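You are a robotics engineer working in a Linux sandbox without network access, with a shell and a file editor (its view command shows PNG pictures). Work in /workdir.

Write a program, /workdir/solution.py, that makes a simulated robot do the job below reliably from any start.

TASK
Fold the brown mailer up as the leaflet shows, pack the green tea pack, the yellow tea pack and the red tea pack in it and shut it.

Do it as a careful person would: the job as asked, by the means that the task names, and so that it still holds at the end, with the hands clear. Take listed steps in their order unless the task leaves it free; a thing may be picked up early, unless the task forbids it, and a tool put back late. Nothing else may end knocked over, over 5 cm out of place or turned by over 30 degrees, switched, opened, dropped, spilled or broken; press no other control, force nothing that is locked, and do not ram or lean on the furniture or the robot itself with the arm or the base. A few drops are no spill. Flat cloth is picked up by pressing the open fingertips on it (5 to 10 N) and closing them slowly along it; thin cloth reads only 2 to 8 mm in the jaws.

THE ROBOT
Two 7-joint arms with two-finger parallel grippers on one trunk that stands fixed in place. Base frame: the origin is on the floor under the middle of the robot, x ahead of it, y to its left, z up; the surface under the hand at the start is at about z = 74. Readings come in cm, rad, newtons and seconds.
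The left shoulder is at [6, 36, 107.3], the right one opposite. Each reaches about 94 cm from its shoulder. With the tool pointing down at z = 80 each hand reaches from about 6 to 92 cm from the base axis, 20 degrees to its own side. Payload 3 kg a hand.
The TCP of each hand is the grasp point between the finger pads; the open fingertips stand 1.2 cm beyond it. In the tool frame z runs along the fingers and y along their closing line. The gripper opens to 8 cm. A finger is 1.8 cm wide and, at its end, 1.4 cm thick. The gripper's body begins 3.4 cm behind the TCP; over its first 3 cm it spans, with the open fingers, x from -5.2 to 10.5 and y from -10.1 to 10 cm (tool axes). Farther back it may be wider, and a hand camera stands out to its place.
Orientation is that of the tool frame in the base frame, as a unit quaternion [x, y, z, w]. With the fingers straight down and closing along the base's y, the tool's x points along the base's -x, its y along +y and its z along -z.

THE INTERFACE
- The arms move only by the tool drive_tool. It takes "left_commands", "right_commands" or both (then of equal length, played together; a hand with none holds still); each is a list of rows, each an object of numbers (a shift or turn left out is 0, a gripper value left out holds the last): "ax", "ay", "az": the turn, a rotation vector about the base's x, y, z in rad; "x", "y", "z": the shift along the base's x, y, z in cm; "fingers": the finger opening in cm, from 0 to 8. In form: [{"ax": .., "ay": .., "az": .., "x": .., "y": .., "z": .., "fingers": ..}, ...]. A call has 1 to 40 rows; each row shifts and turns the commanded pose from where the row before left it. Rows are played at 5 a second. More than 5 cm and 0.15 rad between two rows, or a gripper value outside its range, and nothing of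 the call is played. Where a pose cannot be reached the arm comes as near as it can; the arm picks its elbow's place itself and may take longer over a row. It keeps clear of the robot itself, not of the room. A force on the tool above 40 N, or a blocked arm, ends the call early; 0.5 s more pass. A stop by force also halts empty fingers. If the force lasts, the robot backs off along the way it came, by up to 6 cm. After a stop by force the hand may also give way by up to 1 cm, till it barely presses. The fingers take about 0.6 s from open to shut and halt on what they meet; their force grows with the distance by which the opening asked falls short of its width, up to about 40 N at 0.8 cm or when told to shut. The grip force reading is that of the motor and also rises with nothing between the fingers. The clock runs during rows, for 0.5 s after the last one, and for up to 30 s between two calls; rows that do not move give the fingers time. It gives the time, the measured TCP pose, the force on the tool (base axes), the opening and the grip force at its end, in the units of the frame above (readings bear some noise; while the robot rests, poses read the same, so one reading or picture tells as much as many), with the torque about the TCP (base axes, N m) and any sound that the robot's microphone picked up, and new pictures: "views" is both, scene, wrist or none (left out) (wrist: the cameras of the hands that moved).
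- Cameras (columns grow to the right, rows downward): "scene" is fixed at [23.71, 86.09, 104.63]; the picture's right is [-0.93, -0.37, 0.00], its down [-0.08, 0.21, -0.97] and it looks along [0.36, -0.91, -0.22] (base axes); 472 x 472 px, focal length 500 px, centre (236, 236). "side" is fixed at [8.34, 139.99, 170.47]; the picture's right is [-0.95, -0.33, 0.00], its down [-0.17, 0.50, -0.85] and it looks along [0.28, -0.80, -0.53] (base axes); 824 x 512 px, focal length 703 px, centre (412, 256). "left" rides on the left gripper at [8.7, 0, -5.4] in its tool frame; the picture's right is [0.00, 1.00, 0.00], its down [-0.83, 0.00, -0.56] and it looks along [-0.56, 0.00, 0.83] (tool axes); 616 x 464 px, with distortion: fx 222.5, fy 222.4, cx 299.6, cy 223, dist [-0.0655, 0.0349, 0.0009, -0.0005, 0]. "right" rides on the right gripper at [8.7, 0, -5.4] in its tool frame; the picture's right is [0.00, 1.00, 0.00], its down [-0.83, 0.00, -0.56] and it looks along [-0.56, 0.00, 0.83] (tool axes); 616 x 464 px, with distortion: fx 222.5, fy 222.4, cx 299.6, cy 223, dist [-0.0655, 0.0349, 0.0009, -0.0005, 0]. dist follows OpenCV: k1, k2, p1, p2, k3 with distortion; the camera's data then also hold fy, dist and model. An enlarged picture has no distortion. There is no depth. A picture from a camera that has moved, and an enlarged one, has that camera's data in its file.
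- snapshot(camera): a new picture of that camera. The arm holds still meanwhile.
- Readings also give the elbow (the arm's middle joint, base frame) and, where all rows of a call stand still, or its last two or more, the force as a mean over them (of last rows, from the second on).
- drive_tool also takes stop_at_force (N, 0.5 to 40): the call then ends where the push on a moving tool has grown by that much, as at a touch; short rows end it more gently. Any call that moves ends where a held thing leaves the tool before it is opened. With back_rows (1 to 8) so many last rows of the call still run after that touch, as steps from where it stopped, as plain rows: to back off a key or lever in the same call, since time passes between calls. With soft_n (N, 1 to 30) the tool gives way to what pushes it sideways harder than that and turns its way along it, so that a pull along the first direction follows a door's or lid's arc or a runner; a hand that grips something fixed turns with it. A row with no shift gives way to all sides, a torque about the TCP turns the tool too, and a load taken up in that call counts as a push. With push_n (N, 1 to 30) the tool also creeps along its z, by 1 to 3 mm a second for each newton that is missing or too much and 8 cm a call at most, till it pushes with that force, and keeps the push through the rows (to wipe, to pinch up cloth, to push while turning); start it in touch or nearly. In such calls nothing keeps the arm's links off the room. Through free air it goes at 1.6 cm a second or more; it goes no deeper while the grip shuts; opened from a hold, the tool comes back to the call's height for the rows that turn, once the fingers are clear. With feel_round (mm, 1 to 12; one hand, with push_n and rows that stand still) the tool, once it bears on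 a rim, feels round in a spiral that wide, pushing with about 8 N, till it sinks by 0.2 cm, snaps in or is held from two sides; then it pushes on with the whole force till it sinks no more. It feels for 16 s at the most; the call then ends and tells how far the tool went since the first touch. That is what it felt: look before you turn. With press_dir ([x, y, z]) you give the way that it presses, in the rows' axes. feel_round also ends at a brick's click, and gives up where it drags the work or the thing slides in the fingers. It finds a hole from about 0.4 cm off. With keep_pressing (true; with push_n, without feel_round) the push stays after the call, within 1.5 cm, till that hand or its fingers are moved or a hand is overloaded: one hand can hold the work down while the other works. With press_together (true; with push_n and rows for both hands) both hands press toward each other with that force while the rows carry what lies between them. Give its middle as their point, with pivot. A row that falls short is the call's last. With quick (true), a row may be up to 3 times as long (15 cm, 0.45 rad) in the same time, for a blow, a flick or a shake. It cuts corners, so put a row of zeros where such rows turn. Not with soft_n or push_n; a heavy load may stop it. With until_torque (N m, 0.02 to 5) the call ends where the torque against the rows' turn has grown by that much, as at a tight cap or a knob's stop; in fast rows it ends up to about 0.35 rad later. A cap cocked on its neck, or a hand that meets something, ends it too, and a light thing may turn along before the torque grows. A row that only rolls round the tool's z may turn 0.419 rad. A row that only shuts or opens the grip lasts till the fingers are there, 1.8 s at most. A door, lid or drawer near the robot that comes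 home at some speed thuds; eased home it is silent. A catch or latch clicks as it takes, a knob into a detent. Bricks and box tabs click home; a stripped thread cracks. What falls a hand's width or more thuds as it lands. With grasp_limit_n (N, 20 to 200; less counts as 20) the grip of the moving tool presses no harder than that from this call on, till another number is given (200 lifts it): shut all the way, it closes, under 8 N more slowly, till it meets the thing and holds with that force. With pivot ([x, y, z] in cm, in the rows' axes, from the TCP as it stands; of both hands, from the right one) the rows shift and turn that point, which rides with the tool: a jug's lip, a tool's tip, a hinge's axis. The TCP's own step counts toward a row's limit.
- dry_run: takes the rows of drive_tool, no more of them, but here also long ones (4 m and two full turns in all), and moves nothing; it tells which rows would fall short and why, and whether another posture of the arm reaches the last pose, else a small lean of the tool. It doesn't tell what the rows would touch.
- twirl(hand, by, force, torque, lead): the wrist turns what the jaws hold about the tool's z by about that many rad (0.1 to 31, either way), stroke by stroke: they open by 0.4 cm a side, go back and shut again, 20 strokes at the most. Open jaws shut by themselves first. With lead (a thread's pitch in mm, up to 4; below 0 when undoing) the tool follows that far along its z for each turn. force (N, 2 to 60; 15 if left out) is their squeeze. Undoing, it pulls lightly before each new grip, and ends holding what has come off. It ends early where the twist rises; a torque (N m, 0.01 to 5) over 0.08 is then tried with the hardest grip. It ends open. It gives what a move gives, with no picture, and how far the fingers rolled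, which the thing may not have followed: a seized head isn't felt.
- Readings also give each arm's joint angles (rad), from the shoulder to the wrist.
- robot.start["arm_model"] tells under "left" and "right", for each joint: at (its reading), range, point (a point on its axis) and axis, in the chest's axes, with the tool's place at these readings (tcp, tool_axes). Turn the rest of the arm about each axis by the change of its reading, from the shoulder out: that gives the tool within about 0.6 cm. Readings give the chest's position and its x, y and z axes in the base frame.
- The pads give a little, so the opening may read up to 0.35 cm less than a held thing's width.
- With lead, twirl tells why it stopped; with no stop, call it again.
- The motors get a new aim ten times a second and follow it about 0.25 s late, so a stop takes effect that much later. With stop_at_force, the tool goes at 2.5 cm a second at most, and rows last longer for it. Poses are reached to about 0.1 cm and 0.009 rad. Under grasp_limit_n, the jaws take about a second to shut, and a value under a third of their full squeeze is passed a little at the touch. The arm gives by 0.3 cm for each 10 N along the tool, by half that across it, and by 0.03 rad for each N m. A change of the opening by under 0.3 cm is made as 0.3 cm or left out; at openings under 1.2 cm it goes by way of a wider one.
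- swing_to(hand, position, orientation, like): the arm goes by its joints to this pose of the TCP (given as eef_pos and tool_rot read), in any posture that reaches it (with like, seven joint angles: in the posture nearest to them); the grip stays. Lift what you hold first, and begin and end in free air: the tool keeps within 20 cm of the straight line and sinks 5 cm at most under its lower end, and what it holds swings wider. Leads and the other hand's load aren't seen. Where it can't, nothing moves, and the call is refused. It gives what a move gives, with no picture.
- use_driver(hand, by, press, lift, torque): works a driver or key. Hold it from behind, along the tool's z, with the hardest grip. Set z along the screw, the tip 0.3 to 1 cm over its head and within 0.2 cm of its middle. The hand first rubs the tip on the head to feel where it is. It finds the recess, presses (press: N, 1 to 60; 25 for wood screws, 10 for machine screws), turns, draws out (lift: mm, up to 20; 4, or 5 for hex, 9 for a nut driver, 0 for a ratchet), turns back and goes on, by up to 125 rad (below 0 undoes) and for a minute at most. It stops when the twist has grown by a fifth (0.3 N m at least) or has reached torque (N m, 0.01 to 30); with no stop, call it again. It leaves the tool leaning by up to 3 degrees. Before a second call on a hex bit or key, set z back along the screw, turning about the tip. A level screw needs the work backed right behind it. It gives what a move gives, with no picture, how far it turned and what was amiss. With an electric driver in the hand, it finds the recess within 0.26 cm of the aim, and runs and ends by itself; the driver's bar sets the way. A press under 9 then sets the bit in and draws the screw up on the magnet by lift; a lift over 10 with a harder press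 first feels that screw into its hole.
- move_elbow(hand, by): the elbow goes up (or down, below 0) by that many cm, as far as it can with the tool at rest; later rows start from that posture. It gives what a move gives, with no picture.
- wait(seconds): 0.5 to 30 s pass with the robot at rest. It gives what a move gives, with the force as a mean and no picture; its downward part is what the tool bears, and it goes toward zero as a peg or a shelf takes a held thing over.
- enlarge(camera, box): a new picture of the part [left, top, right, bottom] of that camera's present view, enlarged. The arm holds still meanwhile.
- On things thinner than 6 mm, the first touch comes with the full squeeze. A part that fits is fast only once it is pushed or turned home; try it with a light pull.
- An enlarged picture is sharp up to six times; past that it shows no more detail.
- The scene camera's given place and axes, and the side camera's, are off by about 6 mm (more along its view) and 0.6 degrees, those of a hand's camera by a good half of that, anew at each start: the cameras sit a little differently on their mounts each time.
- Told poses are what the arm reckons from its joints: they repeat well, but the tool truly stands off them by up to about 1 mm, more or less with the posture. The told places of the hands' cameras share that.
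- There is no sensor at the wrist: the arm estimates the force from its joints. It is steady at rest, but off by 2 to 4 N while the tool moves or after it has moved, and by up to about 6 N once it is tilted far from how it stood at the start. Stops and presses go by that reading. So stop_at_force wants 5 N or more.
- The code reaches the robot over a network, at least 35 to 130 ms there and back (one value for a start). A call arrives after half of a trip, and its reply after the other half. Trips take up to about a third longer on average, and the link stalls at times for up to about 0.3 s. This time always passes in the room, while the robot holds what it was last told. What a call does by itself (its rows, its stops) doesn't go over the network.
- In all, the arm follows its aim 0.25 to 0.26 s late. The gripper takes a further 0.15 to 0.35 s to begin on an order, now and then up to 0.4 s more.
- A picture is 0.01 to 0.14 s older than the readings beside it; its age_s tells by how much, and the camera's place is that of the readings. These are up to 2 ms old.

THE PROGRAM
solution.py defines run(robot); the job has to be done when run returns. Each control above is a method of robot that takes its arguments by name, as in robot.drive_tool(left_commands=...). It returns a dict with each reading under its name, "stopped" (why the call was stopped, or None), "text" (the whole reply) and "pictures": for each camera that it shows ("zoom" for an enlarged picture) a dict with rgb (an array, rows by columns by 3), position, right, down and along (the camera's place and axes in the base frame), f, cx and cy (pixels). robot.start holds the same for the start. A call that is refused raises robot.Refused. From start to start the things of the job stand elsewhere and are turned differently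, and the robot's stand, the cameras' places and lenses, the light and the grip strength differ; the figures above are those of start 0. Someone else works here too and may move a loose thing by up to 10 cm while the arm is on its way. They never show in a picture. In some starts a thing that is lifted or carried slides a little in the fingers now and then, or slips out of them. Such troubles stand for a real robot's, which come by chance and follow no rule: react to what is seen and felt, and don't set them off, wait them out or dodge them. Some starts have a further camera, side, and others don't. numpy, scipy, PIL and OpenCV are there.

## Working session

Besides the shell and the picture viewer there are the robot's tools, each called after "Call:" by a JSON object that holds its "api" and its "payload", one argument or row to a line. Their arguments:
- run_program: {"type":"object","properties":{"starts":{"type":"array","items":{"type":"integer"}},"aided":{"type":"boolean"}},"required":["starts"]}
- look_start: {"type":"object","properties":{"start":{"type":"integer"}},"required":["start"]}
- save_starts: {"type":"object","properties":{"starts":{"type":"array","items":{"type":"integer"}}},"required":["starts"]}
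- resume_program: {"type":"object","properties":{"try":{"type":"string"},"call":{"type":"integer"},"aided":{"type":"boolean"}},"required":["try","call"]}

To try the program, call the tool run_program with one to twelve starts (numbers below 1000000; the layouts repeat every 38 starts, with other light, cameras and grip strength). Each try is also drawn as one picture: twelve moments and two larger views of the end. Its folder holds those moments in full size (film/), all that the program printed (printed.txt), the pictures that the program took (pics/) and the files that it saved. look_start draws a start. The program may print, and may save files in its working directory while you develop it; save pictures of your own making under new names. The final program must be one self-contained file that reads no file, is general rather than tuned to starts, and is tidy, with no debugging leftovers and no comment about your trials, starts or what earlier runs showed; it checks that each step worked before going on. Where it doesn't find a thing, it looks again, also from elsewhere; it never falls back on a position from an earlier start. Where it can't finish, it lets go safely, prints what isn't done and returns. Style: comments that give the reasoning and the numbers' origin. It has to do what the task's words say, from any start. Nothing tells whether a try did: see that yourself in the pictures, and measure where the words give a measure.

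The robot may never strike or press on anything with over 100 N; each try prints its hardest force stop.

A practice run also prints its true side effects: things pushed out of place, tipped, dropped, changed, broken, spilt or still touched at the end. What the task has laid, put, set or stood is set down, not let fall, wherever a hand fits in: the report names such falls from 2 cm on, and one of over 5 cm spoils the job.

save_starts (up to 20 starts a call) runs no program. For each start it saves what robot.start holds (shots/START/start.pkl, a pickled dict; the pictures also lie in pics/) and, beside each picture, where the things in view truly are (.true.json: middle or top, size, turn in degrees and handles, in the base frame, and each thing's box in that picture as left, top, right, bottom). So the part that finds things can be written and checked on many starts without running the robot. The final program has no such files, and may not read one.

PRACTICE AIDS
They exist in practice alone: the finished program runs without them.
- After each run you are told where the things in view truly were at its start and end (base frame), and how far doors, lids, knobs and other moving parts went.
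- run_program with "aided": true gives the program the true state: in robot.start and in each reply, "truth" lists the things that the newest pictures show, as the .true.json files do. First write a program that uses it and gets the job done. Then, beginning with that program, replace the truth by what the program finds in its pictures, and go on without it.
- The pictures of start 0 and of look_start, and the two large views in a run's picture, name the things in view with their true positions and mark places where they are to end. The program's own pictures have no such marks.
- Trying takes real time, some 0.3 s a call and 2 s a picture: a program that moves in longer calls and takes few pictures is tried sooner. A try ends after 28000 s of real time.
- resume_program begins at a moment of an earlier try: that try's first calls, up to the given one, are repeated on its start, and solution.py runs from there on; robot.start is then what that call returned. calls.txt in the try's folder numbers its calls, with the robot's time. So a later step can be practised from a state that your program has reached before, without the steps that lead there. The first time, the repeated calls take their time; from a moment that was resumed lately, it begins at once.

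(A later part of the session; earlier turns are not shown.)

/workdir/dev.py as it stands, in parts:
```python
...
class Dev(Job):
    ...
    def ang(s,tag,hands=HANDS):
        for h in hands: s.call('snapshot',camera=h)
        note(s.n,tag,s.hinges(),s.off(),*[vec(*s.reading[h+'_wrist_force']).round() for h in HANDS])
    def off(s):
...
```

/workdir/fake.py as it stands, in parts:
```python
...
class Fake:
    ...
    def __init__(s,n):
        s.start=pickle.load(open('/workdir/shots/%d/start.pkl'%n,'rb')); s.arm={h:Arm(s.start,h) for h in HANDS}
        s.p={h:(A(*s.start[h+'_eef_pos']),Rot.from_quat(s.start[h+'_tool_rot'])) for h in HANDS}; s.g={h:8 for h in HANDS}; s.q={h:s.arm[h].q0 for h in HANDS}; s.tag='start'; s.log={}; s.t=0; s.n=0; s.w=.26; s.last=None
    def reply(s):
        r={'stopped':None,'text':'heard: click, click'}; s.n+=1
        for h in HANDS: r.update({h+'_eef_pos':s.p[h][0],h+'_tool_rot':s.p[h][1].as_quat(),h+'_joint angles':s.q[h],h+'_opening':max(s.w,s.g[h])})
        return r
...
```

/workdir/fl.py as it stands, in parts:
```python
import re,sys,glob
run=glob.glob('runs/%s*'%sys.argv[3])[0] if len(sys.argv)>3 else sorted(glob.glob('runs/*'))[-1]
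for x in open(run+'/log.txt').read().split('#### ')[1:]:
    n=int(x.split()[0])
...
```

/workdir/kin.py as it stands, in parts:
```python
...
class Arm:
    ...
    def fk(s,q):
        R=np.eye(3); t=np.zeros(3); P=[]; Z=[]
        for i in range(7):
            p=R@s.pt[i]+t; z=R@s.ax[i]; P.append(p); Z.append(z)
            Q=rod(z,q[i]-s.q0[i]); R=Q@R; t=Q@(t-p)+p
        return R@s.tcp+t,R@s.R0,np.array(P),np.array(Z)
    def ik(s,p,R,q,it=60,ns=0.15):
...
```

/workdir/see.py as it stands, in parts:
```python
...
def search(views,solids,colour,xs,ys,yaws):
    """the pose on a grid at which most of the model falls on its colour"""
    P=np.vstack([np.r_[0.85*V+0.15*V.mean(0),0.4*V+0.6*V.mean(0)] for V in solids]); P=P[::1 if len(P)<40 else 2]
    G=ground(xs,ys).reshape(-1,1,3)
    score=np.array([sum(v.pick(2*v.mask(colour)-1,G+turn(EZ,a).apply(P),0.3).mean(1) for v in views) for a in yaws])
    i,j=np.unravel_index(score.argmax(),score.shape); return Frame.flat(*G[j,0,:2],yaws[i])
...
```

```bash
cd /workdir && cut -c1-150 runs/064_start26/notes.txt; echo; cut -c1-150 runs/064_start1/notes.txt | grep -v "pack \(green\|yellow\|red\)" 
```

```text
0 == stage 0 None
4 locate q0.93 [ 59.24 -10.31] -90.5 off [-0.3  -0.24] -0.5  [ 0.04 -0.14 -0.51  0.6  -0.07  0.03] [-0.49  0.14 -0.77  0.13 -0.1   0.16]
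10 locate q0.92 [ 59.21 -10.07] -90.8 off [-0.06 -0.21] -0.2  [-0.21 -0.62 -0.12  0.02  0.1   0.11] [-0.17 -0.07 -0.59 -0.12 -0.1   0.54]
10 == stage 1 (50, 98, -65, 59)
14 locate q0.88 [ 59.17 -10.1 ] -90.6 off [-0.1  -0.17] -0.4 
14 locate q0.88 [ 59.17 -10.1 ] -90.6 off [-0.1  -0.17] -0.4 
14 pack green [79.87 19.64] q0.78 3.0 off [-0.14  0.56] 1
14 pack yellow [ 71.05 -37.16] q0.96 3.0 off [0.06 0.15] 1
14 pack red [ 87.73 -27.5 ] q0.97 3.0 off [-0.15  0.18] 2
14 >> set_aside yellow
17 pack yellow [ 70.82 -37.24] q1.00 3.0 off [ 0.14 -0.08] 0
21 moved yellow tea pack [70.9, -37.1, 75.5] [72.8, -41.0, 77.0] 90.0 0
23 moved yellow tea pack [72.8, -41.0, 77.0] [72.8, -41.0, 75.5] 90.0 0
23 ~ stopped in row 12 (right hand): the force on the tool changed by as much as was asked; the commanded pose now lies on the row's line, as far alon
30 locate q0.89 [ 59.19 -10.11] -90.7 off [-0.11 -0.19] -0.3 
30 measure ('ear', -1, 1) 5
30 locate q0.87 [ 59.19 -10.1 ] -90.7 off [-0.1  -0.19] -0.3 
30 pack green [79.88 19.63] q0.79 3.0 off [-0.13  0.57] 1
30 pack yellow [ 73.09 -41.14] q0.98 3.0 off [0.14 0.29] 1
30 pack red [ 87.78 -27.51] q0.95 3.0 off [-0.19  0.2 ] 1
30 >> set_aside red
33 pack red [ 87.76 -27.42] q1.00 3.0 off [-0.16  0.11] -0
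37 moved red tea pack [87.9, -27.3, 75.5] [79.1, -49.9, 80.0] 176.0 1
38 moved red tea pack [79.1, -49.9, 80.0] [79.2, -49.9, 76.9] 176.0 1
39 moved red tea pack [79.2, -49.9, 76.9] [79.2, -49.9, 75.5] 176.0 1
39 ~ stopped in row 13 (right hand): the force on the tool changed by as much as was asked; the commanded pose now lies on the row's line, as far alon
46 locate q0.86 [ 59.22 -10.07] -90.6 off [-0.07 -0.22] -0.4 
46 measure ('ear', -1, 1) 5
46 locate q0.86 [ 59.22 -10.07] -90.6 off [-0.07 -0.22] -0.4 
46 pack green [79.9 19.6] q0.78 3.0 off [-0.1   0.59] 1
46 pack yellow [ 73.1  -41.13] q0.98 3.0 off [0.12 0.3 ] 0
46 pack red [ 79.25 -50.08] q0.99 3.0 off [ 0.07 -0.18] 1
46 >> set_aside green
49 pack green [79.12 19.77] q1.00 3.0 off [-0.14 -0.21] -1
53 moved green tea pack [79.4, 19.8, 75.5] [78.4, 27.3, 76.9] -99.0 0
55 moved green tea pack [78.4, 27.2, 76.9] [78.4, 27.2, 75.5] -99.0 0
55 ~ stopped in row 12 (left hand): the force on the tool changed by as much as was asked; the commanded pose now lies on the row's line, as far along
62 locate q0.88 [ 59.2  -10.08] -90.6 off [-0.08 -0.2 ] -0.4 
62 locate q0.88 [ 59.21 -10.09] -90.6 off [-0.09 -0.21] -0.4 
62 pack green [78.9  27.39] q0.88 3.0 off [-0.26  0.46] -0
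62 pack yellow [ 73.13 -41.13] q0.96 3.0 off [0.13 0.33] 1
62 pack red [ 79.27 -50.07] q1.00 3.0 off [-0.08  0.17] 1
62 >> fold_ear [(1, -1), (1, 1), (-1, 1), (-1, -1)]
67 confirm 0.99
70 confirm 0.99
83 locate q0.88 [59.2  -9.87] -91.2 off [-0.17 -0.1 ] 0.2 RFE=90
83 measure ('ear', 1, -1) 95
83 locate q0.88 [59.2  -9.88] -91.2 off [-0.18 -0.11] 0.2 RFE=90
83 pack green [78.97 27.36] q0.87 3.0 off [-0.23  0.54] -1
83 pack yellow [ 73.02 -41.13] q0.96 3.0 off [0.13 0.23] 1
83 pack red [ 79.15 -50.08] q0.99 3.0 off [0.04 0.18] 1
83 >> slide_blank [(1, -1)]
88 confirm 0.98
90 confirm 0.98
93 moved brown mailer [59.1, -9.8, 74.2] [56.8, 0.1, 74.2] -105.0 0
100 locate q0.95 [56.93 -0.02] -104.9 off [-0.08 -0.16] -0.1 RFE=90
100 measure ('ear', 1, -1) 95
100 measure ('ear', 1, 1) 5
100 locate q0.95 [56.93 -0.03] -104.9 off [-0.1  -0.16] -0.1 RFE=90
100 pack green [78.92 27.41] q0.84 3.0 off [-0.27  0.49] -2
100 pack yellow [ 73.04 -41.12] q0.96 3.0 off [0.12 0.25] 1
100 pack red [ 79.18 -50.03] q1.00 3.0 off [0.01 0.14] 1
100 >> fold_ear [(1, 1), (-1, 1), (-1, -1)]
105 confirm 0.99
108 confirm 0.99
121 locate q0.94 [57.1   0.03] -104.6 off [-0.04 -0.12] -0.4 RBE=91 RFE=90
121 measure ('ear', 1, -1) 95
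121 measure ('ear', 1, 1) 115
121 locate q0.95 [57.1   0.03] -104.6 off [-0.04 -0.12] -0.4 RBE=91 RFE=90
121 pack green [78.96 27.43] q0.78 3.0 off [-0.3   0.52] -1
121 pack yellow [ 73.06 -41.12] q0.96 3.0 off [0.11 0.26] 1
121 pack red [ 79.22 -50.04] q1.00 3.0 off [-0.03  0.14] 1
121 >> fold_ear [(-1, 1), (-1, -1)]
126 confirm 0.99
129 confirm 0.99
142 locate q0.95 [57.18 -0.06] -104.8 off [-0.03 -0.09] -0.2 LBE=94 RBE=91 RFE=90
142 measure ('ear', 1, -1) 95
142 measure ('ear', 1, 1) 115
142 measure ('ear', -1, 1) 120
142 locate q0.95 [57.18 -0.05] -104.8 off [-0.03 -0.09] -0.2 LBE=94 RBE=91 RFE=90
142 pack green [78.92 27.41] q0.81 3.0 off [-0.27  0.48] -2
142 pack yellow [ 73.03 -41.14] q0.98 3.0 off [0.14 0.23] 1
142 pack red [ 79.23 -50.07] q1.00 3.0 off [-0.04  0.16] 0
142 >> fold_ear [(-1, -1)]
147 confirm 0.99
150 confirm 0.99
156 ~ stopped in row 5 (right hand): the force on the tool passed its limit at 40 N (the readings are from after the stop); the commanded pose is now 
156 >> let_go
162 locate q0.92 [57.15 -0.53] -104.0 off [-0.09 -0.18] -0.0 LBE=94 LFE=12 RBE=91 RFE=90
162 measure ('ear', 1, -1) 95
162 measure ('ear', 1, 1) 120
162 measure ('ear', -1, 1) 120
162 measure ('ear', -1, -1) 10
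162 locate q0.93 [57.15 -0.51] -104.0 off [-0.07 -0.17] -0.0 LBE=94 LFE=12 RBE=91 RFE=90
162 pack green [78.95 27.41] q0.81 3.0 off [-0.28  0.51] -1
162 pack yellow [ 73.03 -41.14] q0.98 3.0 off [0.13 0.23] 0
162 pack red [ 79.16 -50.1 ] q0.99 3.0 off [0.02 0.21] 1
162 >> fold_ear [(-1, -1)]
167 confirm 0.99
170 confirm 1.00
183 locate q0.94 [57.19 -0.54] -104.0 off [-0.11 -0.12] -0.0 LBE=94 LFE=92 RBE=91 RFE=90
183 measure ('ear', 1, -1) 90
183 measure ('ear', 1, 1) 80
183 measure ('ear', -1, 1) 115
183 measure ('ear', -1, -1) 90
183 locate q0.95 [57.2  -0.53] -104.0 off [-0.1  -0.13] -0.0 LBE=94 LFE=92 RBE=91 RFE=90
183 pack green [78.98 27.38] q0.85 3.0 off [-0.26  0.54] -0
183 pack yellow [ 73.05 -41.11] q0.98 3.0 off [0.11 0.25] 1
183 pack red [ 79.19 -50.04] q0.99 3.0 off [-0.    0.14] 0
183 == stage 2 (50, 98, -65, 59)
183 >> raise_walls
187 confirm 0.98
189 confirm 0.98
216 >> roll_side 1
226 ~ stopped in row 9 (right hand): the force on the tool passed its limit at 44 N (the readings are from after the stop); the commanded pose is now 
226 >> let_go
228 moved brown mailer [57.2, -1.6, 74.1] [58.1, 0.9, 75.2] -109.0 10
228 ~ left hand out of reach, approached as far as the arm can: row 1 (row 1: joint 3, 5, 6 at its end (1 is at the shoulder); short by 1.6 cm and 0.0

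0 == stage 0 None
4 locate q0.97 [47.1  -5.11] -87.8 off [-0.42 -0.09] -0.2  [ 0.   -0.11 -0.71 -0.1   0.02  0.03] [-1.    0.18 -0.57  0.08 -0.22  0.13]
10 locate q0.93 [46.97 -4.7 ] -87.7 off [0.   0.03] -0.3  [-0.09 -0.63 -0.81 -0.36  0.25 -0.02] [-0.29  0.   -0.48 -0.27 -0.37  0.11]
10 == stage 1 (30, 78, -70, 54)
14 locate q0.96 [46.94 -4.71] -87.8 off [-0.01  0.06] -0.2 
14 locate q0.96 [46.94 -4.71] -87.8 off [-0.01  0.06] -0.2 
14 >> set_aside red
21 moved red tea pack [64.0, -23.6, 75.5] [67.9, -32.2, 77.0] 84.0 1
23 moved red tea pack [67.9, -32.2, 77.0] [68.0, -32.2, 75.5] 84.0 1
23 ~ stopped in row 13 (right hand): the force on the tool changed by as much as was asked; the commanded pose now lies on the row's line, as far alon
30 locate q0.96 [46.95 -4.7 ] -87.8 off [0.   0.05] -0.2 
30 measure ('ear', -1, 1) 5
30 locate q0.96 [46.95 -4.68] -87.8 off [0.02 0.05] -0.2 
30 >> set_aside green
37 moved green tea pack [62.0, 18.0, 75.5] [65.9, 28.0, 77.1] -130.0 0
39 moved green tea pack [65.9, 27.9, 77.1] [66.0, 27.9, 75.5] -130.0 0
46 locate q0.96 [46.95 -4.66] -87.8 off [0.04 0.05] -0.2 
46 measure ('ear', -1, 1) 5
46 locate q0.96 [46.95 -4.66] -87.8 off [0.04 0.05] -0.2 
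46 >> fold_ear [(1, -1), (1, 1), (-1, 1), (-1, -1)]
51 confirm 0.98
54 confirm 0.99
55 ~ stopped in row 5 (left hand): the force on the tool passed its limit at 40 N (the readings are from after the stop); the commanded pose is now th
55 >> let_go
61 locate q0.93 [46.94 -4.67] -87.7 off [0.03 0.05] -0.3 
61 measure ('ear', -1, 1) 5
61 locate q0.93 [46.94 -4.67] -87.7 off [0.03 0.05] -0.3 
61 >> fold_ear [(1, -1), (1, 1), (-1, 1), (-1, -1)]
66 confirm 0.98
69 confirm 0.99
82 locate q0.96 [46.96 -4.66] -87.9 off [-0.06  0.04] -0.1 RFE=91
82 measure ('ear', 1, -1) 95
82 measure ('ear', -1, 1) 5
82 locate q0.96 [46.96 -4.68] -87.9 off [-0.08  0.04] -0.1 RFE=91
82 >> slide_blank [(1, -1)]
87 confirm 0.98
89 confirm 0.98
92 moved brown mailer [47.0, -4.7, 74.2] [48.1, 0.0, 74.2] -105.0 0
99 locate q0.94 [48.02 -0.05] -105.0 off [-0.07  0.06] 0.0 RFE=90
99 measure ('ear', 1, -1) 90
99 measure ('ear', -1, 1) 5
99 locate q0.96 [48.03 -0.04] -105.0 off [-0.05  0.06] 0.0 RFE=90
99 >> fold_ear [(1, 1), (-1, 1), (-1, -1)]
104 confirm 0.98
107 confirm 0.99
120 locate q0.92 [48.16 -0.01] -104.8 off [-0.02  0.04] -0.2 RBE=91 RFE=90
120 measure ('ear', 1, -1) 90
120 measure ('ear', 1, 1) 95
120 locate q0.94 [48.16 -0.03] -104.8 off [-0.04  0.04] -0.2 RBE=91 RFE=90
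120 >> fold_ear [(-1, 1), (-1, -1)]
125 confirm 0.99
128 confirm 0.99
141 locate q0.94 [48.22 -0.09] -105.0 off [ 0.01 -0.02] 0.0 LBE=94 RBE=91 RFE=90
141 measure ('ear', 1, -1) 90
141 measure ('ear', 1, 1) 95
141 measure ('ear', -1, 1) 120
141 locate q0.94 [48.22 -0.09] -105.0 off [ 0.02 -0.02] 0.0 LBE=94 RBE=91 RFE=90
141 >> fold_ear [(-1, -1)]
146 confirm 0.98
149 confirm 0.99
162 locate q0.95 [48.18 -0.78] -104.1 off [-0.08  0.  ] 0.1 LBE=94 LFE=92 RBE=91 RFE=90
162 measure ('ear', 1, -1) 90
162 measure ('ear', 1, 1) 95
162 measure ('ear', -1, 1) 80
162 measure ('ear', -1, -1) 95
162 locate q0.94 [48.18 -0.78] -104.1 off [-0.08  0.  ] 0.1 LBE=94 LFE=92 RBE=91 RFE=90
162 == stage 2 (30, 78, -70, 54)
162 >> raise_walls
166 confirm 0.97
168 confirm 0.97
195 >> roll_side 1
205 >> lock_side 1
210 ~ heard: click, click
220 ~ left hand out of reach, approached as far as the arm can: row 1 (row 1: the arm can't take that pose from this posture; short by 0.0 cm and 0.05
220 >> let_go
```

```bash
cd /workdir && cat lg.py; cat > lg.py <<'E'
"""lg.py RUN A B : compact view of calls"""
import sys,re,glob
run=glob.glob('runs/%s*'%sys.argv[1])[-1] if '_' not in sys.argv[1] else 'runs/'+sys.argv[1].replace('_','_start'); a,b=int(sys.argv[2]),int(sys.argv[3]); J='-j' in sys.argv
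for blk in open(run+'/log.txt').read().split('#### ')[1:]:
    n=int(blk.split()[0])
    if a<=n<=b and 'eef_pos' in blk:
        g=lambda k:(re.search(r'^'+k+r': (.*)$',blk,re.M) or [0,''])[1].replace(',','').strip('[]')
        f=lambda k:' '.join('%.0f'%float(x) for x in re.findall(r'-?[\d.]+',g(k))[:3])
        print(n,blk.split()[1][:5],*['%s %s F(%s) o%s'%(h[0].upper(),g(h+'_eef_pos'),f(h+'_wrist_force'),g(h+'_opening'))+(' q '+' '.join('%.1f'%float(x) for x in g(h+'_joint angles').split()) if J else '') for h in('left','right')],*[l[:60] if not J else l[:260] for l in blk.split('\n') if l.startswith(('heard','stopped')) or 'out of reach' in l])
E
python lg.py 064_26 148 157; python lg.py 064_1 52 56;  python lg.py 064_1 67 72; python lg.py 064_26 183 228
```

```text
import re,sys,glob
run=sorted(glob.glob('runs/*'))[-1] if len(sys.argv)<4 else glob.glob('runs/%s*'%sys.argv[3])[0]
t=open(run+'/log.txt').read().split('#### ')[1:]
a,b=int(sys.argv[1]),int(sys.argv[2])
for x in t:
    n=int(x.split()[0])
    if a<=n<=b and 'eef_pos' in x:
        g=lambda k:re.search(k+r': (.*)',x).group(1).replace(' ','')
        ex=[l[:200] for l in x.split('\n')[1:] if l and not l.startswith(('t:','left','right','chest','stops so'))]
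        print(x.split('\n')[0],*[h[0].upper()+' '+' '.join(g(h+k) for k in('_eef_pos','_wrist_force','_opening','_joint angles')) for h in('left','right')],ex)
148 drive L 53.38 18.56 75.9 F(1 2 0) o0.0 R 53.99 -11.32 76.55 F(-1 0 1) o7.93
151 drive L 53.35 18.56 75.91 F(1 2 0) o0.0 R 54.1 -11.17 75.52 F(-2 -2 13) o7.93
152 drive L 53.39 18.6 75.3 F(-2 5 13) o0.0 R 54.1 -11.17 75.52 F(-2 -1 12) o7.93
153 drive L 53.38 18.6 75.3 F(1 6 8) o0.0 R 54.1 -11.17 75.52 F(-2 -2 13) o7.93
154 drive L 53.23 17.97 75.29 F(2 10 8) o0.0 R 54.1 -11.17 75.52 F(-2 -2 13) o7.93
155 drive L 52.96 17.2 77.52 F(1 9 3) o0.0 R 54.14 -11.23 75.52 F(-3 -3 13) o7.93
156 drive L 52.72 16.4 78.52 F(2 1 -1) o0.0 R 54.13 -11.36 75.54 F(0 -1 1) o7.93 stopped in row 5 (right hand): the force on the tool passed 
157 drive L 52.71 16.4 78.57 F(2 2 -1) o1.51 R 54.13 -11.37 75.54 F(0 -1 1) o7.93
52 drive L 46.44 6.83 76.61 F(2 1 -1) o8.01 R 39.2 -21.91 76.22 F(-0 -2 -1) o0.0
55 drive L 46.5 6.76 75.53 F(1 0 -0) o8.01 R 39.22 -21.92 76.21 F(-0 -2 -1) o0.0 stopped in row 5 (left hand): the force on the tool passed i
56 drive L 46.49 6.76 75.53 F(1 0 -0) o8.01 R 39.22 -21.92 76.21 F(-0 -2 -1) o1.5
67 drive L 46.46 6.91 76.66 F(1 0 1) o8.01 R 39.19 -22.02 76.2 F(0 -2 1) o0.0
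70 drive L 46.55 6.84 75.53 F(-2 0 9) o7.97 R 39.19 -22.03 76.22 F(0 -2 1) o0.0
71 drive L 46.55 6.84 75.53 F(-2 0 9) o7.97 R 39.26 -21.98 75.26 F(-0 -2 4) o0.0
72 drive L 46.55 6.84 75.53 F(-2 0 9) o7.97 R 39.17 -21.9 75.25 F(0 -1 1) o0.0
184 drive L 49.04 31.0 107.06 F(2 0 -3) o7.98 R 49.08 -30.94 106.86 F(1 -1 -2) o7.93
185 drive L 49.04 31.01 107.05 F(1 2 -4) o7.98 R 49.1 -30.91 106.84 F(-3 1 2) o5.02
186 drive L 49.04 31.02 107.05 F(0 2 -2) o7.98 R 45.34 -7.32 83.84 F(-3 -1 2) o5.02
188 drive L 49.04 31.01 107.06 F(0 2 -2) o7.98 R 45.36 -7.33 81.57 F(-3 1 2) o5.02
190 drive L 49.04 31.0 107.05 F(0 2 -2) o7.98 R 46.62 -7.72 78.3 F(-3 0 2) o5.02
191 drive L 49.04 31.0 107.06 F(0 2 -2) o7.98 R 46.62 -7.72 78.3 F(-3 0 2) o0.26
192 drive L 49.03 31.0 107.06 F(0 2 -2) o7.98 R 52.05 -9.05 78.3 F(2 1 1) o0.26
193 drive L 49.03 31.0 107.06 F(0 2 -2) o7.98 R 52.07 -9.07 78.29 F(2 1 1) o0.26
194 drive L 48.96 30.96 107.03 F(2 1 1) o2.03 R 52.08 -9.08 78.28 F(2 1 0) o0.26
195 drive L 49.61 9.6 84.32 F(3 2 0) o2.03 R 52.08 -9.09 78.28 F(3 0 -1) o0.26
196 drive L 49.62 9.6 82.58 F(1 3 -0) o2.03 R 52.08 -9.08 78.28 F(3 0 -1) o0.26
197 drive L 52.39 8.91 76.44 F(1 2 0) o2.03 R 52.08 -9.08 78.28 F(2 -0 0) o0.26
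198 drive L 52.4 8.9 76.46 F(2 2 1) o0.26 R 52.06 -9.08 78.27 F(2 0 -0) o0.26
199 drive L 52.39 8.91 76.47 F(1 2 1) o0.26 R 52.07 -9.06 78.27 F(3 -1 -1) o3.95
200 drive L 52.39 8.91 76.48 F(2 2 1) o0.26 R 54.73 -9.65 81.11 F(3 0 -4) o3.95
201 drive L 52.39 8.91 76.48 F(1 3 1) o0.26 R 54.79 -9.73 87.84 F(3 0 -3) o3.95
202 drive L 53.09 8.81 76.72 F(2 3 -0) o0.26 R 54.8 -9.72 87.83 F(4 0 -3) o3.95
203 drive L 53.07 8.76 76.73 F(2 2 0) o0.26 R 65.51 -12.36 83.84 F(2 0 -2) o4.97
204 drive L 53.09 8.76 76.71 F(1 2 0) o0.26 R 65.52 -12.35 81.03 F(4 -0 -1) o4.97
205 drive L 53.09 8.76 76.71 F(2 2 0) o0.26 R 63.44 -11.86 78.36 F(4 -0 -2) o4.97
206 drive L 53.09 8.75 76.71 F(2 2 0) o0.26 R 63.44 -11.84 78.33 F(3 0 -1) o0.26
207 drive L 53.06 8.77 76.68 F(0 2 -1) o0.26 R 58.59 -10.76 78.66 F(-0 -1 2) o0.26
208 wait L 53.06 8.78 76.68 F(-0 3 -1) o0.26 R 58.59 -10.75 78.64 F(0 -2 1) o0.26
209 drive L 53.08 8.76 76.72 F(0 3 0) o0.26 R 60.98 -11.29 79.12 F(0 -2 -1) o0.26
210 drive L 53.08 8.75 76.72 F(1 2 0) o0.26 R 60.99 -11.29 79.12 F(-1 -0 -0) o2.47
211 drive L 53.09 8.74 76.71 F(1 3 0) o0.26 R 61.12 -11.32 79.03 F(3 0 -1) o2.47
212 drive L 53.09 8.74 76.72 F(1 2 0) o0.26 R 61.11 -11.3 79.03 F(3 1 -1) o0.26
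213 drive L 53.06 8.78 76.67 F(0 4 0) o0.26 R 56.6 -10.22 76.69 F(-1 -1 3) o0.26
214 drive L 53.06 8.77 76.67 F(1 4 2) o0.26 R 56.58 -10.22 76.71 F(-1 1 2) o0.26
215 drive L 53.08 8.76 76.7 F(2 4 0) o0.26 R 56.58 -10.22 76.71 F(-2 1 2) o3.95
216 drive L 53.08 8.76 76.69 F(2 4 1) o0.26 R 54.97 -9.82 80.33 F(-2 0 -0) o3.95
217 drive L 53.08 8.75 76.7 F(2 4 1) o0.26 R 55.03 -9.78 100.39 F(-3 -0 -0) o3.95
218 drive L 53.08 8.75 76.69 F(2 4 1) o0.26 R 50.29 -26.68 100.32 F(-0 1 -1) o5.95
219 drive L 53.08 8.77 76.69 F(2 3 1) o0.26 R 50.31 -26.6 76.12 F(-1 -0 1) o5.95
220 drive L 53.07 8.75 76.7 F(2 3 1) o0.26 R 50.35 -26.59 75.35 F(-3 -1 8) o5.93
221 drive L 53.07 8.75 76.7 F(2 4 1) o0.26 R 50.35 -26.58 75.36 F(-2 -3 8) o5.93
222 drive L 53.07 8.77 76.71 F(2 4 2) o0.26 R 50.54 -25.93 75.37 F(-4 -7 7) o5.85
223 drive L 53.1 8.95 76.66 F(2 9 2) o0.26 R 50.78 -24.95 79.13 F(-0 -5 -1) o5.9
224 drive L 53.06 8.79 76.65 F(2 5 1) o0.26 R 53.19 -14.97 84.88 F(0 -2 3) o5.95
225 drive L 53.06 8.69 76.66 F(2 1 1) o0.26 R 54.66 -9.1 81.67 F(-2 6 15) o6.06
226 drive L 53.01 8.21 76.68 F(2 2 0) o0.26 R 54.88 -8.19 80.0 F(-2 2 4) o7.33 stopped in row 9 (right hand): the force on the tool passed 
227 drive L 53.0 8.21 76.66 F(1 4 -1) o1.77 R 54.93 -8.26 79.99 F(0 2 4) o6.32
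228 drive L 52.97 8.19 77.95 F(2 4 -0) o1.77 R 54.84 -8.41 82.4 F(0 -0 -1) o6.29 left hand out of reach, approached as far as the arm can: ro
```

View /workdir/runs/064_start26/film.png

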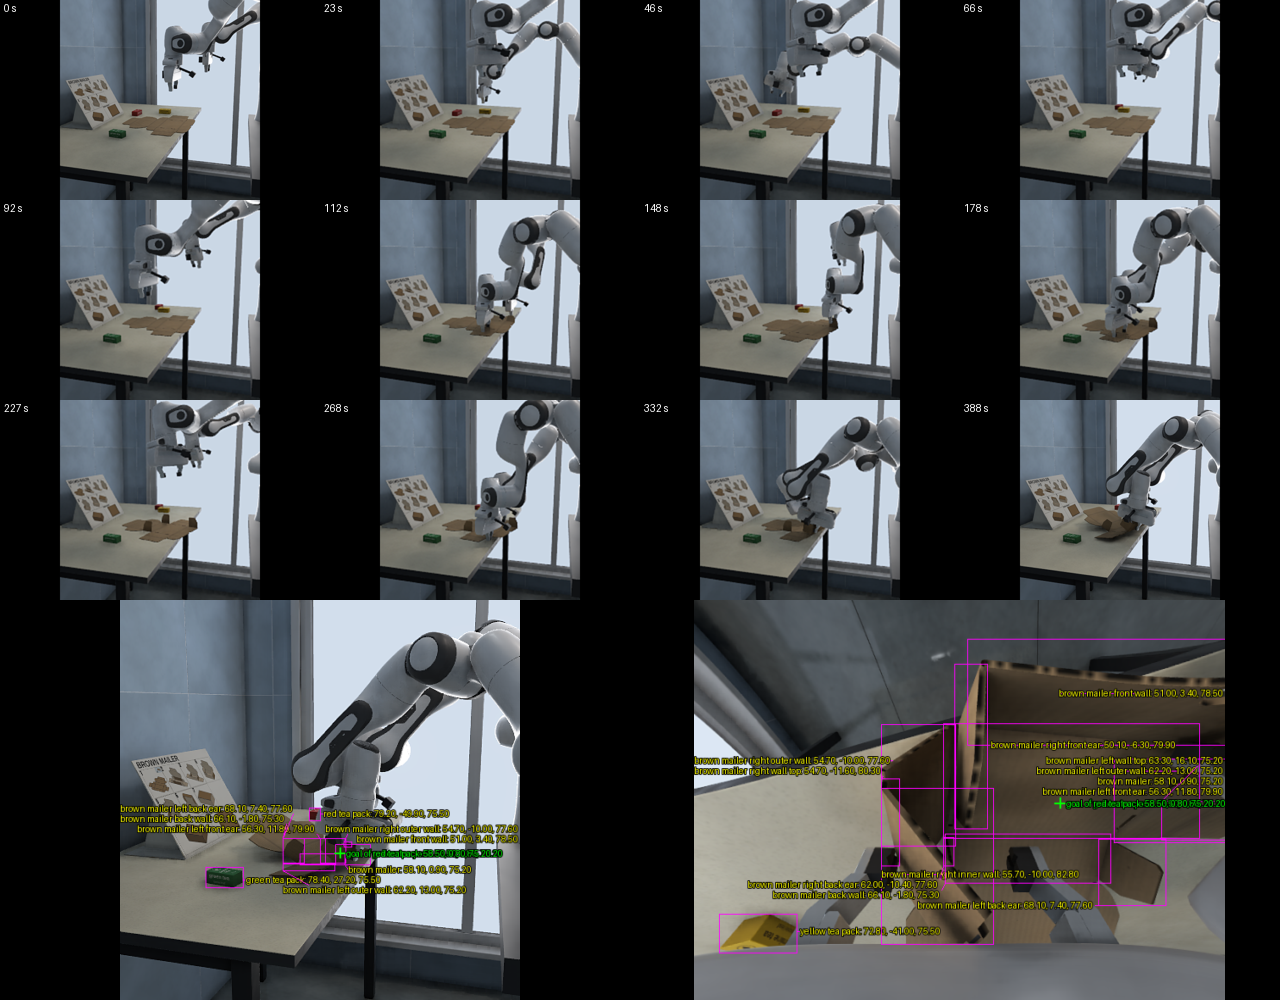

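```bash
cd /workdir && python lg.py 064_26 194 202 -j | cut -c1-110; python lg.py 064_26 213 216 -j; grep -A22 "^#### 214 " runs/064_start26/log.txt | cut -c1-200 | grep -v "^right\|chest"; python lg.py 064_1 174 194 -j | cut -c1-100; python lg.py 064_1 211 225 -j
```

```text
194 drive L 48.96 30.96 107.03 F(2 1 1) o2.03 q -0.4 -0.6 0.5 2.7 0.6 0.6 -2.2 R 52.08 -9.08 78.28 F(2 1 0) o0
195 drive L 49.61 9.6 84.32 F(3 2 0) o2.03 q -2.0 -0.4 2.7 2.6 0.1 -0.2 -1.3 R 52.08 -9.09 78.28 F(3 0 -1) o0.
196 drive L 49.62 9.6 82.58 F(1 3 -0) o2.03 q -2.1 -0.4 2.7 2.6 0.1 -0.2 -1.2 R 52.08 -9.08 78.28 F(3 0 -1) o0
197 drive L 52.39 8.91 76.44 F(1 2 0) o2.03 q -2.2 -0.6 2.8 2.4 -0.1 -0.3 -1.0 R 52.08 -9.08 78.28 F(2 -0 0) o
198 drive L 52.4 8.9 76.46 F(2 2 1) o0.26 q -2.2 -0.6 2.8 2.4 -0.1 -0.3 -1.0 R 52.06 -9.08 78.27 F(2 0 -0) o0.
199 drive L 52.39 8.91 76.47 F(1 2 1) o0.26 q -2.2 -0.6 2.8 2.4 -0.1 -0.3 -1.0 R 52.07 -9.06 78.27 F(3 -1 -1) 
200 drive L 52.39 8.91 76.48 F(2 2 1) o0.26 q -2.2 -0.6 2.8 2.4 -0.1 -0.3 -1.0 R 54.73 -9.65 81.11 F(3 0 -4) o
201 drive L 52.39 8.91 76.48 F(1 3 1) o0.26 q -2.2 -0.6 2.8 2.4 -0.1 -0.3 -1.0 R 54.79 -9.73 87.84 F(3 0 -3) o
202 drive L 53.09 8.81 76.72 F(2 3 -0) o0.26 q -2.3 -0.9 2.7 1.7 -2.6 -0.6 1.5 R 54.8 -9.72 87.83 F(4 0 -3) o3
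213 drive L 53.06 8.78 76.67 F(0 4 0) o0.26 q -2.3 -0.9 2.7 1.7 -2.6 -0.6 1.5 R 56.6 -10.22 76.69 F(-1 -1 3) o0.26 q -1.7 -0.9 2.4 2.2 1.2 0.2 0.0
214 drive L 53.06 8.77 76.67 F(1 4 2) o0.26 q -2.4 -0.8 2.8 1.6 -2.8 -0.6 1.6 R 56.58 -10.22 76.71 F(-1 1 2) o0.26 q -1.7 -0.9 2.4 2.2 1.2 0.2 0.0
215 drive L 53.08 8.76 76.7 F(2 4 0) o0.26 q -2.4 -0.8 2.8 1.6 -2.8 -0.6 1.6 R 56.58 -10.22 76.71 F(-2 1 2) o3.95 q -1.7 -0.9 2.4 2.2 1.2 0.2 0.0
216 drive L 53.08 8.76 76.69 F(2 4 1) o0.26 q -2.4 -0.8 2.8 1.6 -2.8 -0.6 1.6 R 54.97 -9.82 80.33 F(-2 0 -0) o3.95 q -1.6 -0.9 2.3 2.2 1.2 0.2 0.1
#### 214 drive_tool
t: 357.2
left_eef_pos: [53.06, 8.77, 76.67]
left_tool_rot: [0.787, 0.612, 0.047, 0.062]
left_wrist_force: [1.2, 4.3, 1.8]
left_mean force: [1.15, 4.62, 2.08]
left_torque: [-0.37, 0.27, -0.26]
left_opening: 0.26
left_finger_force: 37.1
left_joint angles: [-2.409, -0.85, 2.848, 1.621, -2.812, -0.565, 1.606]
left_elbow: [29.1, 18.4, 122.21]
left joints allow a turn about the tool's z of: [1.396, -0.524]
174 drive L 40.43 9.45 84.02 F(1 -1 -2) o2.01 q -0.8 0.7 1.3 2.6 -1.9 0.7 0.2 R 42.86 -9.16 78.57 F(
175 drive L 40.46 9.45 82.27 F(2 -1 0) o2.01 q -0.8 0.7 1.2 2.6 -1.9 0.7 0.3 R 42.87 -9.15 78.57 F(-
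176 drive L 43.2 8.8 76.16 F(1 -2 1) o2.01 q -0.6 0.9 1.0 2.5 -2.1 0.8 0.3 R 42.87 -9.15 78.57 F(-3 
177 drive L 43.39 8.78 76.31 F(3 1 6) o0.26 q -0.6 0.9 1.0 2.5 -2.1 0.8 0.3 R 42.86 -9.15 78.58 F(-3
178 drive L 43.33 8.81 76.26 F(2 2 5) o0.26 q -0.6 0.9 1.0 2.5 -2.1 0.8 0.3 R 42.8 -9.13 78.61 F(-0 
179 drive L 43.33 8.81 76.26 F(2 2 5) o0.27 q -0.6 0.9 1.0 2.5 -2.1 0.8 0.3 R 45.5 -9.96 81.08 F(-2 
180 drive L 43.33 8.8 76.26 F(2 1 5) o0.27 q -0.6 0.9 1.0 2.5 -2.1 0.8 0.3 R 45.48 -9.91 87.76 F(1 -
181 drive L 44.05 8.54 76.5 F(2 2 5) o0.26 q -0.6 0.9 1.0 2.4 -1.6 0.7 -0.2 R 45.48 -9.89 87.76 F(1 
182 drive L 44.06 8.54 76.5 F(2 1 6) o0.26 q -0.6 0.9 1.0 2.4 -1.6 0.7 -0.2 R 56.24 -12.64 83.76 F(-
183 drive L 44.06 8.54 76.5 F(2 1 5) o0.26 q -0.6 0.9 1.0 2.4 -1.6 0.7 -0.2 R 56.23 -12.64 80.99 F(0
184 drive L 44.06 8.54 76.5 F(2 1 5) o0.26 q -0.6 0.9 1.0 2.4 -1.6 0.7 -0.2 R 54.11 -12.12 78.25 F(0
185 drive L 44.06 8.5 76.49 F(2 -1 6) o0.26 q -0.6 0.9 1.0 2.4 -1.6 0.7 -0.2 R 54.07 -12.03 78.23 F(
186 drive L 44.0 8.54 76.48 F(-1 2 8) o0.26 q -0.6 0.9 1.0 2.4 -1.6 0.7 -0.2 R 49.38 -11.02 78.66 F(
187 wait L 44.0 8.54 76.48 F(-1 2 7) o0.26 q -0.6 0.9 1.0 2.4 -1.6 0.7 -0.2 R 49.38 -11.01 78.65 F(3
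188 drive L 44.01 8.56 76.49 F(1 3 5) o0.26 q -0.6 0.9 1.0 2.4 -1.6 0.7 -0.2 R 51.74 -11.48 79.03 F(
189 drive L 43.99 8.52 76.48 F(1 4 8) o0.26 q -0.6 0.9 1.0 2.4 -1.6 0.7 -0.2 R 51.7 -11.46 79.08 F(-
190 drive L 43.98 8.52 76.49 F(0 2 5) o0.26 q -0.6 0.9 1.0 2.4 -1.6 0.7 -0.2 R 51.89 -11.55 79.01 F(
191 drive L 43.98 8.52 76.49 F(1 1 5) o0.26 q -0.6 0.9 1.0 2.4 -1.6 0.7 -0.2 R 51.88 -11.55 79.01 F(
192 drive L 43.95 8.58 76.48 F(-1 3 6) o0.26 q -0.6 0.9 1.0 2.4 -1.6 0.7 -0.2 R 47.3 -10.49 76.77 F(
193 drive L 44.46 8.45 76.62 F(-3 7 9) o0.26 q -0.6 1.0 1.1 2.3 -1.3 0.8 -0.4 R 47.33 -10.53 76.77 F
194 drive L 44.49 8.33 76.65 F(-1 1 10) o0.26 q -0.6 1.0 1.1 2.3 -1.3 0.9 -0.4 R 47.35 -10.61 76.78 
211 drive L 44.68 8.31 76.63 F(5 0 8) o0.27 q -0.6 1.0 1.1 2.3 -1.3 0.9 -0.4 R 45.14 -10.34 77.73 F(-0 -1 -1) o2.98 q -1.7 -0.6 2.4 2.4 0.9 0.5 0.2
212 drive L 44.67 8.31 76.63 F(4 -0 9) o0.27 q -0.6 1.0 1.1 2.3 -1.3 0.9 -0.4 R 45.14 -10.34 77.73 F(-0 -1 -1) o5.98 q -1.7 -0.6 2.4 2.4 0.9 0.5 0.2
213 drive L 44.65 8.31 76.63 F(3 0 10) o0.27 q -0.6 1.0 1.1 2.3 -1.3 0.9 -0.4 R 45.13 -10.37 100.48 F(0 -1 -2) o5.98 q -0.6 -0.3 1.1 2.4 0.4 0.9 0.5
214 drive L 44.65 8.3 76.63 F(3 -0 9) o0.27 q -0.6 1.0 1.1 2.3 -1.3 0.9 -0.4 R 48.85 -31.03 106.92 F(-0 -1 0) o5.98 q -0.6 -0.5 0.7 2.4 0.3 1.1 0.1
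215 drive L 44.63 8.31 76.63 F(1 2 9) o0.27 q -0.6 1.0 1.1 2.3 -1.3 0.9 -0.4 R 48.9 -31.01 106.92 F(0 -1 -1) o2.98 q -0.3 -0.4 0.4 2.5 0.4 1.0 -1.5
216 drive L 44.63 8.31 76.63 F(2 0 8) o0.27 q -0.6 1.0 1.1 2.3 -1.3 0.9 -0.4 R 40.33 -7.15 100.42 F(1 -2 0) o2.98 q -0.1 -0.4 0.8 2.6 0.5 0.8 -1.0
217 drive L 44.63 8.31 76.63 F(0 0 8) o0.27 q -0.6 1.0 1.1 2.3 -1.3 0.9 -0.4 R 40.37 -7.15 82.71 F(-1 0 1) o2.98 q 0.0 0.3 0.6 2.6 -0.2 0.1 -0.5
218 drive L 44.62 8.32 76.61 F(0 2 8) o0.27 q -0.6 1.0 1.1 2.3 -1.3 0.9 -0.4 R 40.57 -6.41 77.8 F(-0 -0 -0) o2.98 q 0.3 0.4 0.3 2.6 -0.4 0.0 -0.4
219 drive L 44.54 8.32 76.57 F(-2 2 8) o0.27 q -0.6 1.0 1.1 2.3 -1.3 0.8 -0.4 R 40.6 -6.43 77.78 F(1 -3 -0) o0.27 q 0.2 0.4 0.4 2.6 -0.4 0.0 -0.4
220 drive L 44.5 8.41 76.55 F(1 1 -0) o2.98 q -0.6 1.0 1.1 2.3 -1.3 0.8 -0.4 R 40.57 -6.35 77.81 F(0 -1 0) o0.26 q 0.2 0.4 0.3 2.6 -0.4 0.0 -0.4 left hand out of reach, approached as far as the arm can: row 1 (row 1: the arm can't take that pose from this posture; short by 0.0 cm and 0.052 rad)
221 drive L 44.5 8.42 76.55 F(1 1 -0) o4.47 q -0.6 1.0 1.1 2.3 -1.3 0.8 -0.4 R 40.58 -6.36 77.81 F(0 -1 0) o0.26 q 0.2 0.4 0.3 2.6 -0.4 0.0 -0.4
222 drive L 44.5 8.42 76.55 F(1 1 -0) o4.47 q -0.6 1.0 1.1 2.3 -1.3 0.8 -0.4 R 40.58 -6.36 77.81 F(0 -1 0) o1.77 q 0.2 0.4 0.3 2.6 -0.4 0.0 -0.4
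223 drive L 44.55 8.4 100.2 F(-0 0 -1) o4.47 q -1.0 0.8 1.8 2.3 -0.8 1.2 -0.6 R 40.59 -6.35 100.53 F(-0 -1 -1) o1.77 q -0.2 -0.4 0.9 2.5 0.6 0.8 -1.1
224 drive L 47.21 21.95 104.14 F(-0 -0 0) o4.47 q -1.4 1.0 1.9 2.4 -0.9 1.4 -0.8 R 45.62 -21.15 104.39 F(-1 -0 0) o1.77 q -0.2 -0.5 0.5 2.6 0.5 0.9 -1.4
225 drive L 49.02 30.96 106.78 F(0 -0 -1) o7.97 q -1.6 0.7 2.0 2.2 -0.6 1.5 0.1 R 49.01 -30.92 107.04 F(-1 -1 -1) o7.99 q -0.6 -0.3 0.7 2.3 0.1 1.3 -0.5
```

```bash
cd /workdir && sed -n '200,203p' runs/064_start26/calls.txt | cut -c1-300; grep -A40 "^#### 202 " runs/064_start26/log.txt | awk '/^#### 203/{exit}1' | cut -c1-250 | grep -v "^right\|chest"; cat > ctl.py <<'E'
import re,sys,pickle,numpy as np
from kin import Arm,Rot
np.set_printoptions(precision=2,suppress=True,linewidth=200)
def load(run):
    out=[]
    for blk in open(run+'/log.txt').read().split('#### ')[1:]:
        if 'eef_pos' not in blk: continue
        g=lambda k:np.array(eval(re.search(r'^'+k+r': (.*)$',blk,re.M)[1]))
        out.append((int(blk.split()[0]),{h:(g(h+'_eef_pos'),Rot.from_quat(g(h+'_tool_rot')),g(h+'_joint angles'),g(h+'_elbow')) for h in('left','right')},g('t')))
    return out
st=pickle.load(open('shots/26/start.pkl','rb')); arm={h:Arm(st,h) for h in('left','right')}
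def null(a,q):
    x,M,P,Z=a.fk(q); J=np.r_[np.cross(Z,x-P).T/30,Z.T]; n=np.linalg.svd(J)[2][-1]; return n*np.sign(n[2])
if __name__=='__main__':
    L=load('runs/064_start26'); h=sys.argv[1]
    for (n0,a,t0),(n1,b,t1) in zip(L,L[1:]):
        if not int(sys.argv[2])<=n1<=int(sys.argv[3]): continue
        p0,R0,q0,_=a[h]; p1,R1,q1,e=b[h]; d=np.linalg.norm(p1-p0); r=(R1*R0.inv())
        if d<3 and r.magnitude()<.1: continue
        q=q0
        for t in np.linspace(0,1,20)[1:]: q,err,m=arm[h].ik(p0+(p1-p0)*t,Rot.from_rotvec(r.as_rotvec()*t)*R0,q,4)
        print(n1,'d%.0f r%.1f dt%.1f'%(d,r.magnitude(),t1-t0),q1,'drift %.2f'%((q1-q)@null(arm[h],q1)),'|%.2f|'%np.linalg.norm(q1-q),e.round())
E
python ctl.py left 0 100
```

```text
200 323.4 s drive_tool
201 324.8 s drive_tool
202 328.1 s drive_tool
203 330.1 s drive_tool
#### 202 drive_tool
t: 328.1
left_eef_pos: [53.09, 8.81, 76.72]
left_tool_rot: [0.784, 0.615, 0.053, 0.067]
left_wrist_force: [2.2, 2.6, -0.2]
left_torque: [-0.56, 0.1, -0.04]
left_opening: 0.26
left_finger_force: 37.5
left_joint angles: [-2.321, -0.859, 2.717, 1.655, -2.635, -0.562, 1.475]
left_elbow: [28.1, 17.21, 122.2]
left joints allow a turn about the tool's z of: [5.236, -0.698]
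stops so far: 1, the hardest at 40 N
2 d9 r0.6 dt1.9 [ 0.24 -0.23 -0.09  2.29 -0.1   1.27 -0.33] drift 0.01 |0.01| [  7.  36. 140.]
5 d23 r0.9 dt5.7 [ 0.41  0.16  0.05  2.11 -0.01  0.87 -0.93] drift 0.01 |0.01| [ 18.  30. 137.]
8 d16 r0.8 dt2.1 [ 0.31  0.54  0.13  1.39 -0.07  1.22 -1.73] drift 0.01 |0.02| [ 28.  28. 130.]
11 d19 r0.0 dt2.8 [ 0.17 -0.02  0.1   2.13  0.    1.03 -1.91] drift 0.01 |0.01| [ 13.  34. 139.]
12 d13 r1.7 dt3.2 [ 0.03 -0.23  0.11  2.3  -0.06  1.26 -0.36] drift -0.01 |0.01| [  7.  35. 140.]
47 d38 r0.4 dt4.9 [ 0.15  0.87  0.1   1.22 -0.09  1.05  0.09] drift -0.00 |0.00| [ 35.  31. 121.]
48 d6 r0.0 dt1.1 [ 0.15  0.97  0.09  1.21 -0.09  0.97  0.09] drift -0.00 |0.00| [ 36.  30. 118.]
50 d4 r0.0 dt1.3 [ 0.16  1.    0.08  1.24 -0.09  0.9   0.11] drift -0.00 |0.00| [ 36.  30. 117.]
53 d8 r0.0 dt1.6 [ 0.06  0.94  0.07  1.38 -0.08  0.82  0.02] drift -0.00 |0.00| [ 36.  34. 119.]
58 d4 r0.0 dt1.1 [ 0.06  0.84  0.08  1.41 -0.07  0.9   0.01] drift -0.00 |0.00| [ 35.  34. 122.]
59 d22 r0.0 dt1.8 [ 0.01  0.12  0.11  2.17 -0.02  0.85 -0.02] drift -0.00 |0.00| [ 18.  35. 138.]
60 d15 r0.4 dt1.9 [ 0.03 -0.23  0.11  2.29 -0.06  1.26 -0.36] drift -0.00 |0.00| [  7.  35. 140.]
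64 d0 r0.6 dt2.0 [-0.02 -0.35  0.13  2.44  0.05  1.04  0.07] drift -0.00 |0.00| [  3.  35. 140.]
65 d39 r0.0 dt3.2 [ 0.32  0.6   0.27  1.88 -0.24  0.7   0.72] drift -0.02 |0.02| [ 28.  26. 129.]
68 d7 r0.0 dt1.5 [ 0.36  0.75  0.22  1.84 -0.28  0.58  0.74] drift -0.01 |0.01| [ 31.  25. 125.]
79 d8 r0.0 dt1.3 [ 0.33  0.59  0.26  1.88 -0.23  0.69  0.71] drift -0.01 |0.01| [ 28.  26. 129.]
80 d23 r0.0 dt1.9 [ 0.07 -0.01  0.27  2.35  0.    0.8   0.33] drift 0.00 |0.00| [ 13.  33. 139.]
81 d16 r0.6 dt1.9 [ 0.01 -0.23  0.13  2.29 -0.05  1.27 -0.37] drift -0.01 |0.01| [  7.  35. 140.]
86 d0 r0.5 dt1.9 [-0.04 -0.35  0.14  2.44  0.06  1.04  0.05] drift -0.01 |0.01| [  3.  35. 140.]
87 d55 r0.0 dt3.3 [ 0.58  0.82  0.39  1.52 -0.37  0.87  1.07] drift 0.00 |0.00| [ 28.  18. 123.]
91 d4 r0.0 dt1.4 [ 0.61  0.92  0.35  1.49 -0.39  0.8   1.08] drift -0.01 |0.01| [ 29.  17. 120.]
93 d13 r0.2 dt2.4 [ 0.39  0.65  0.41  2.03 -0.48  0.55  0.88] drift 0.03 |0.03| [ 28.  23. 128.]
95 d4 r0.0 dt1.4 [ 0.36  0.56  0.45  2.06 -0.43  0.61  0.84] drift -0.01 |0.01| [ 26.  24. 130.]
97 d27 r0.0 dt2.0 [-0.05 -0.13  0.5   2.47  0.09  0.79  0.12] drift -0.02 |0.02| [  9.  32. 140.]
98 d18 r0.3 dt2.1 [-0.15 -0.24  0.28  2.3  -0.02  1.26 -0.4 ] drift -0.01 |0.01| [  7.  34. 140.]
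```

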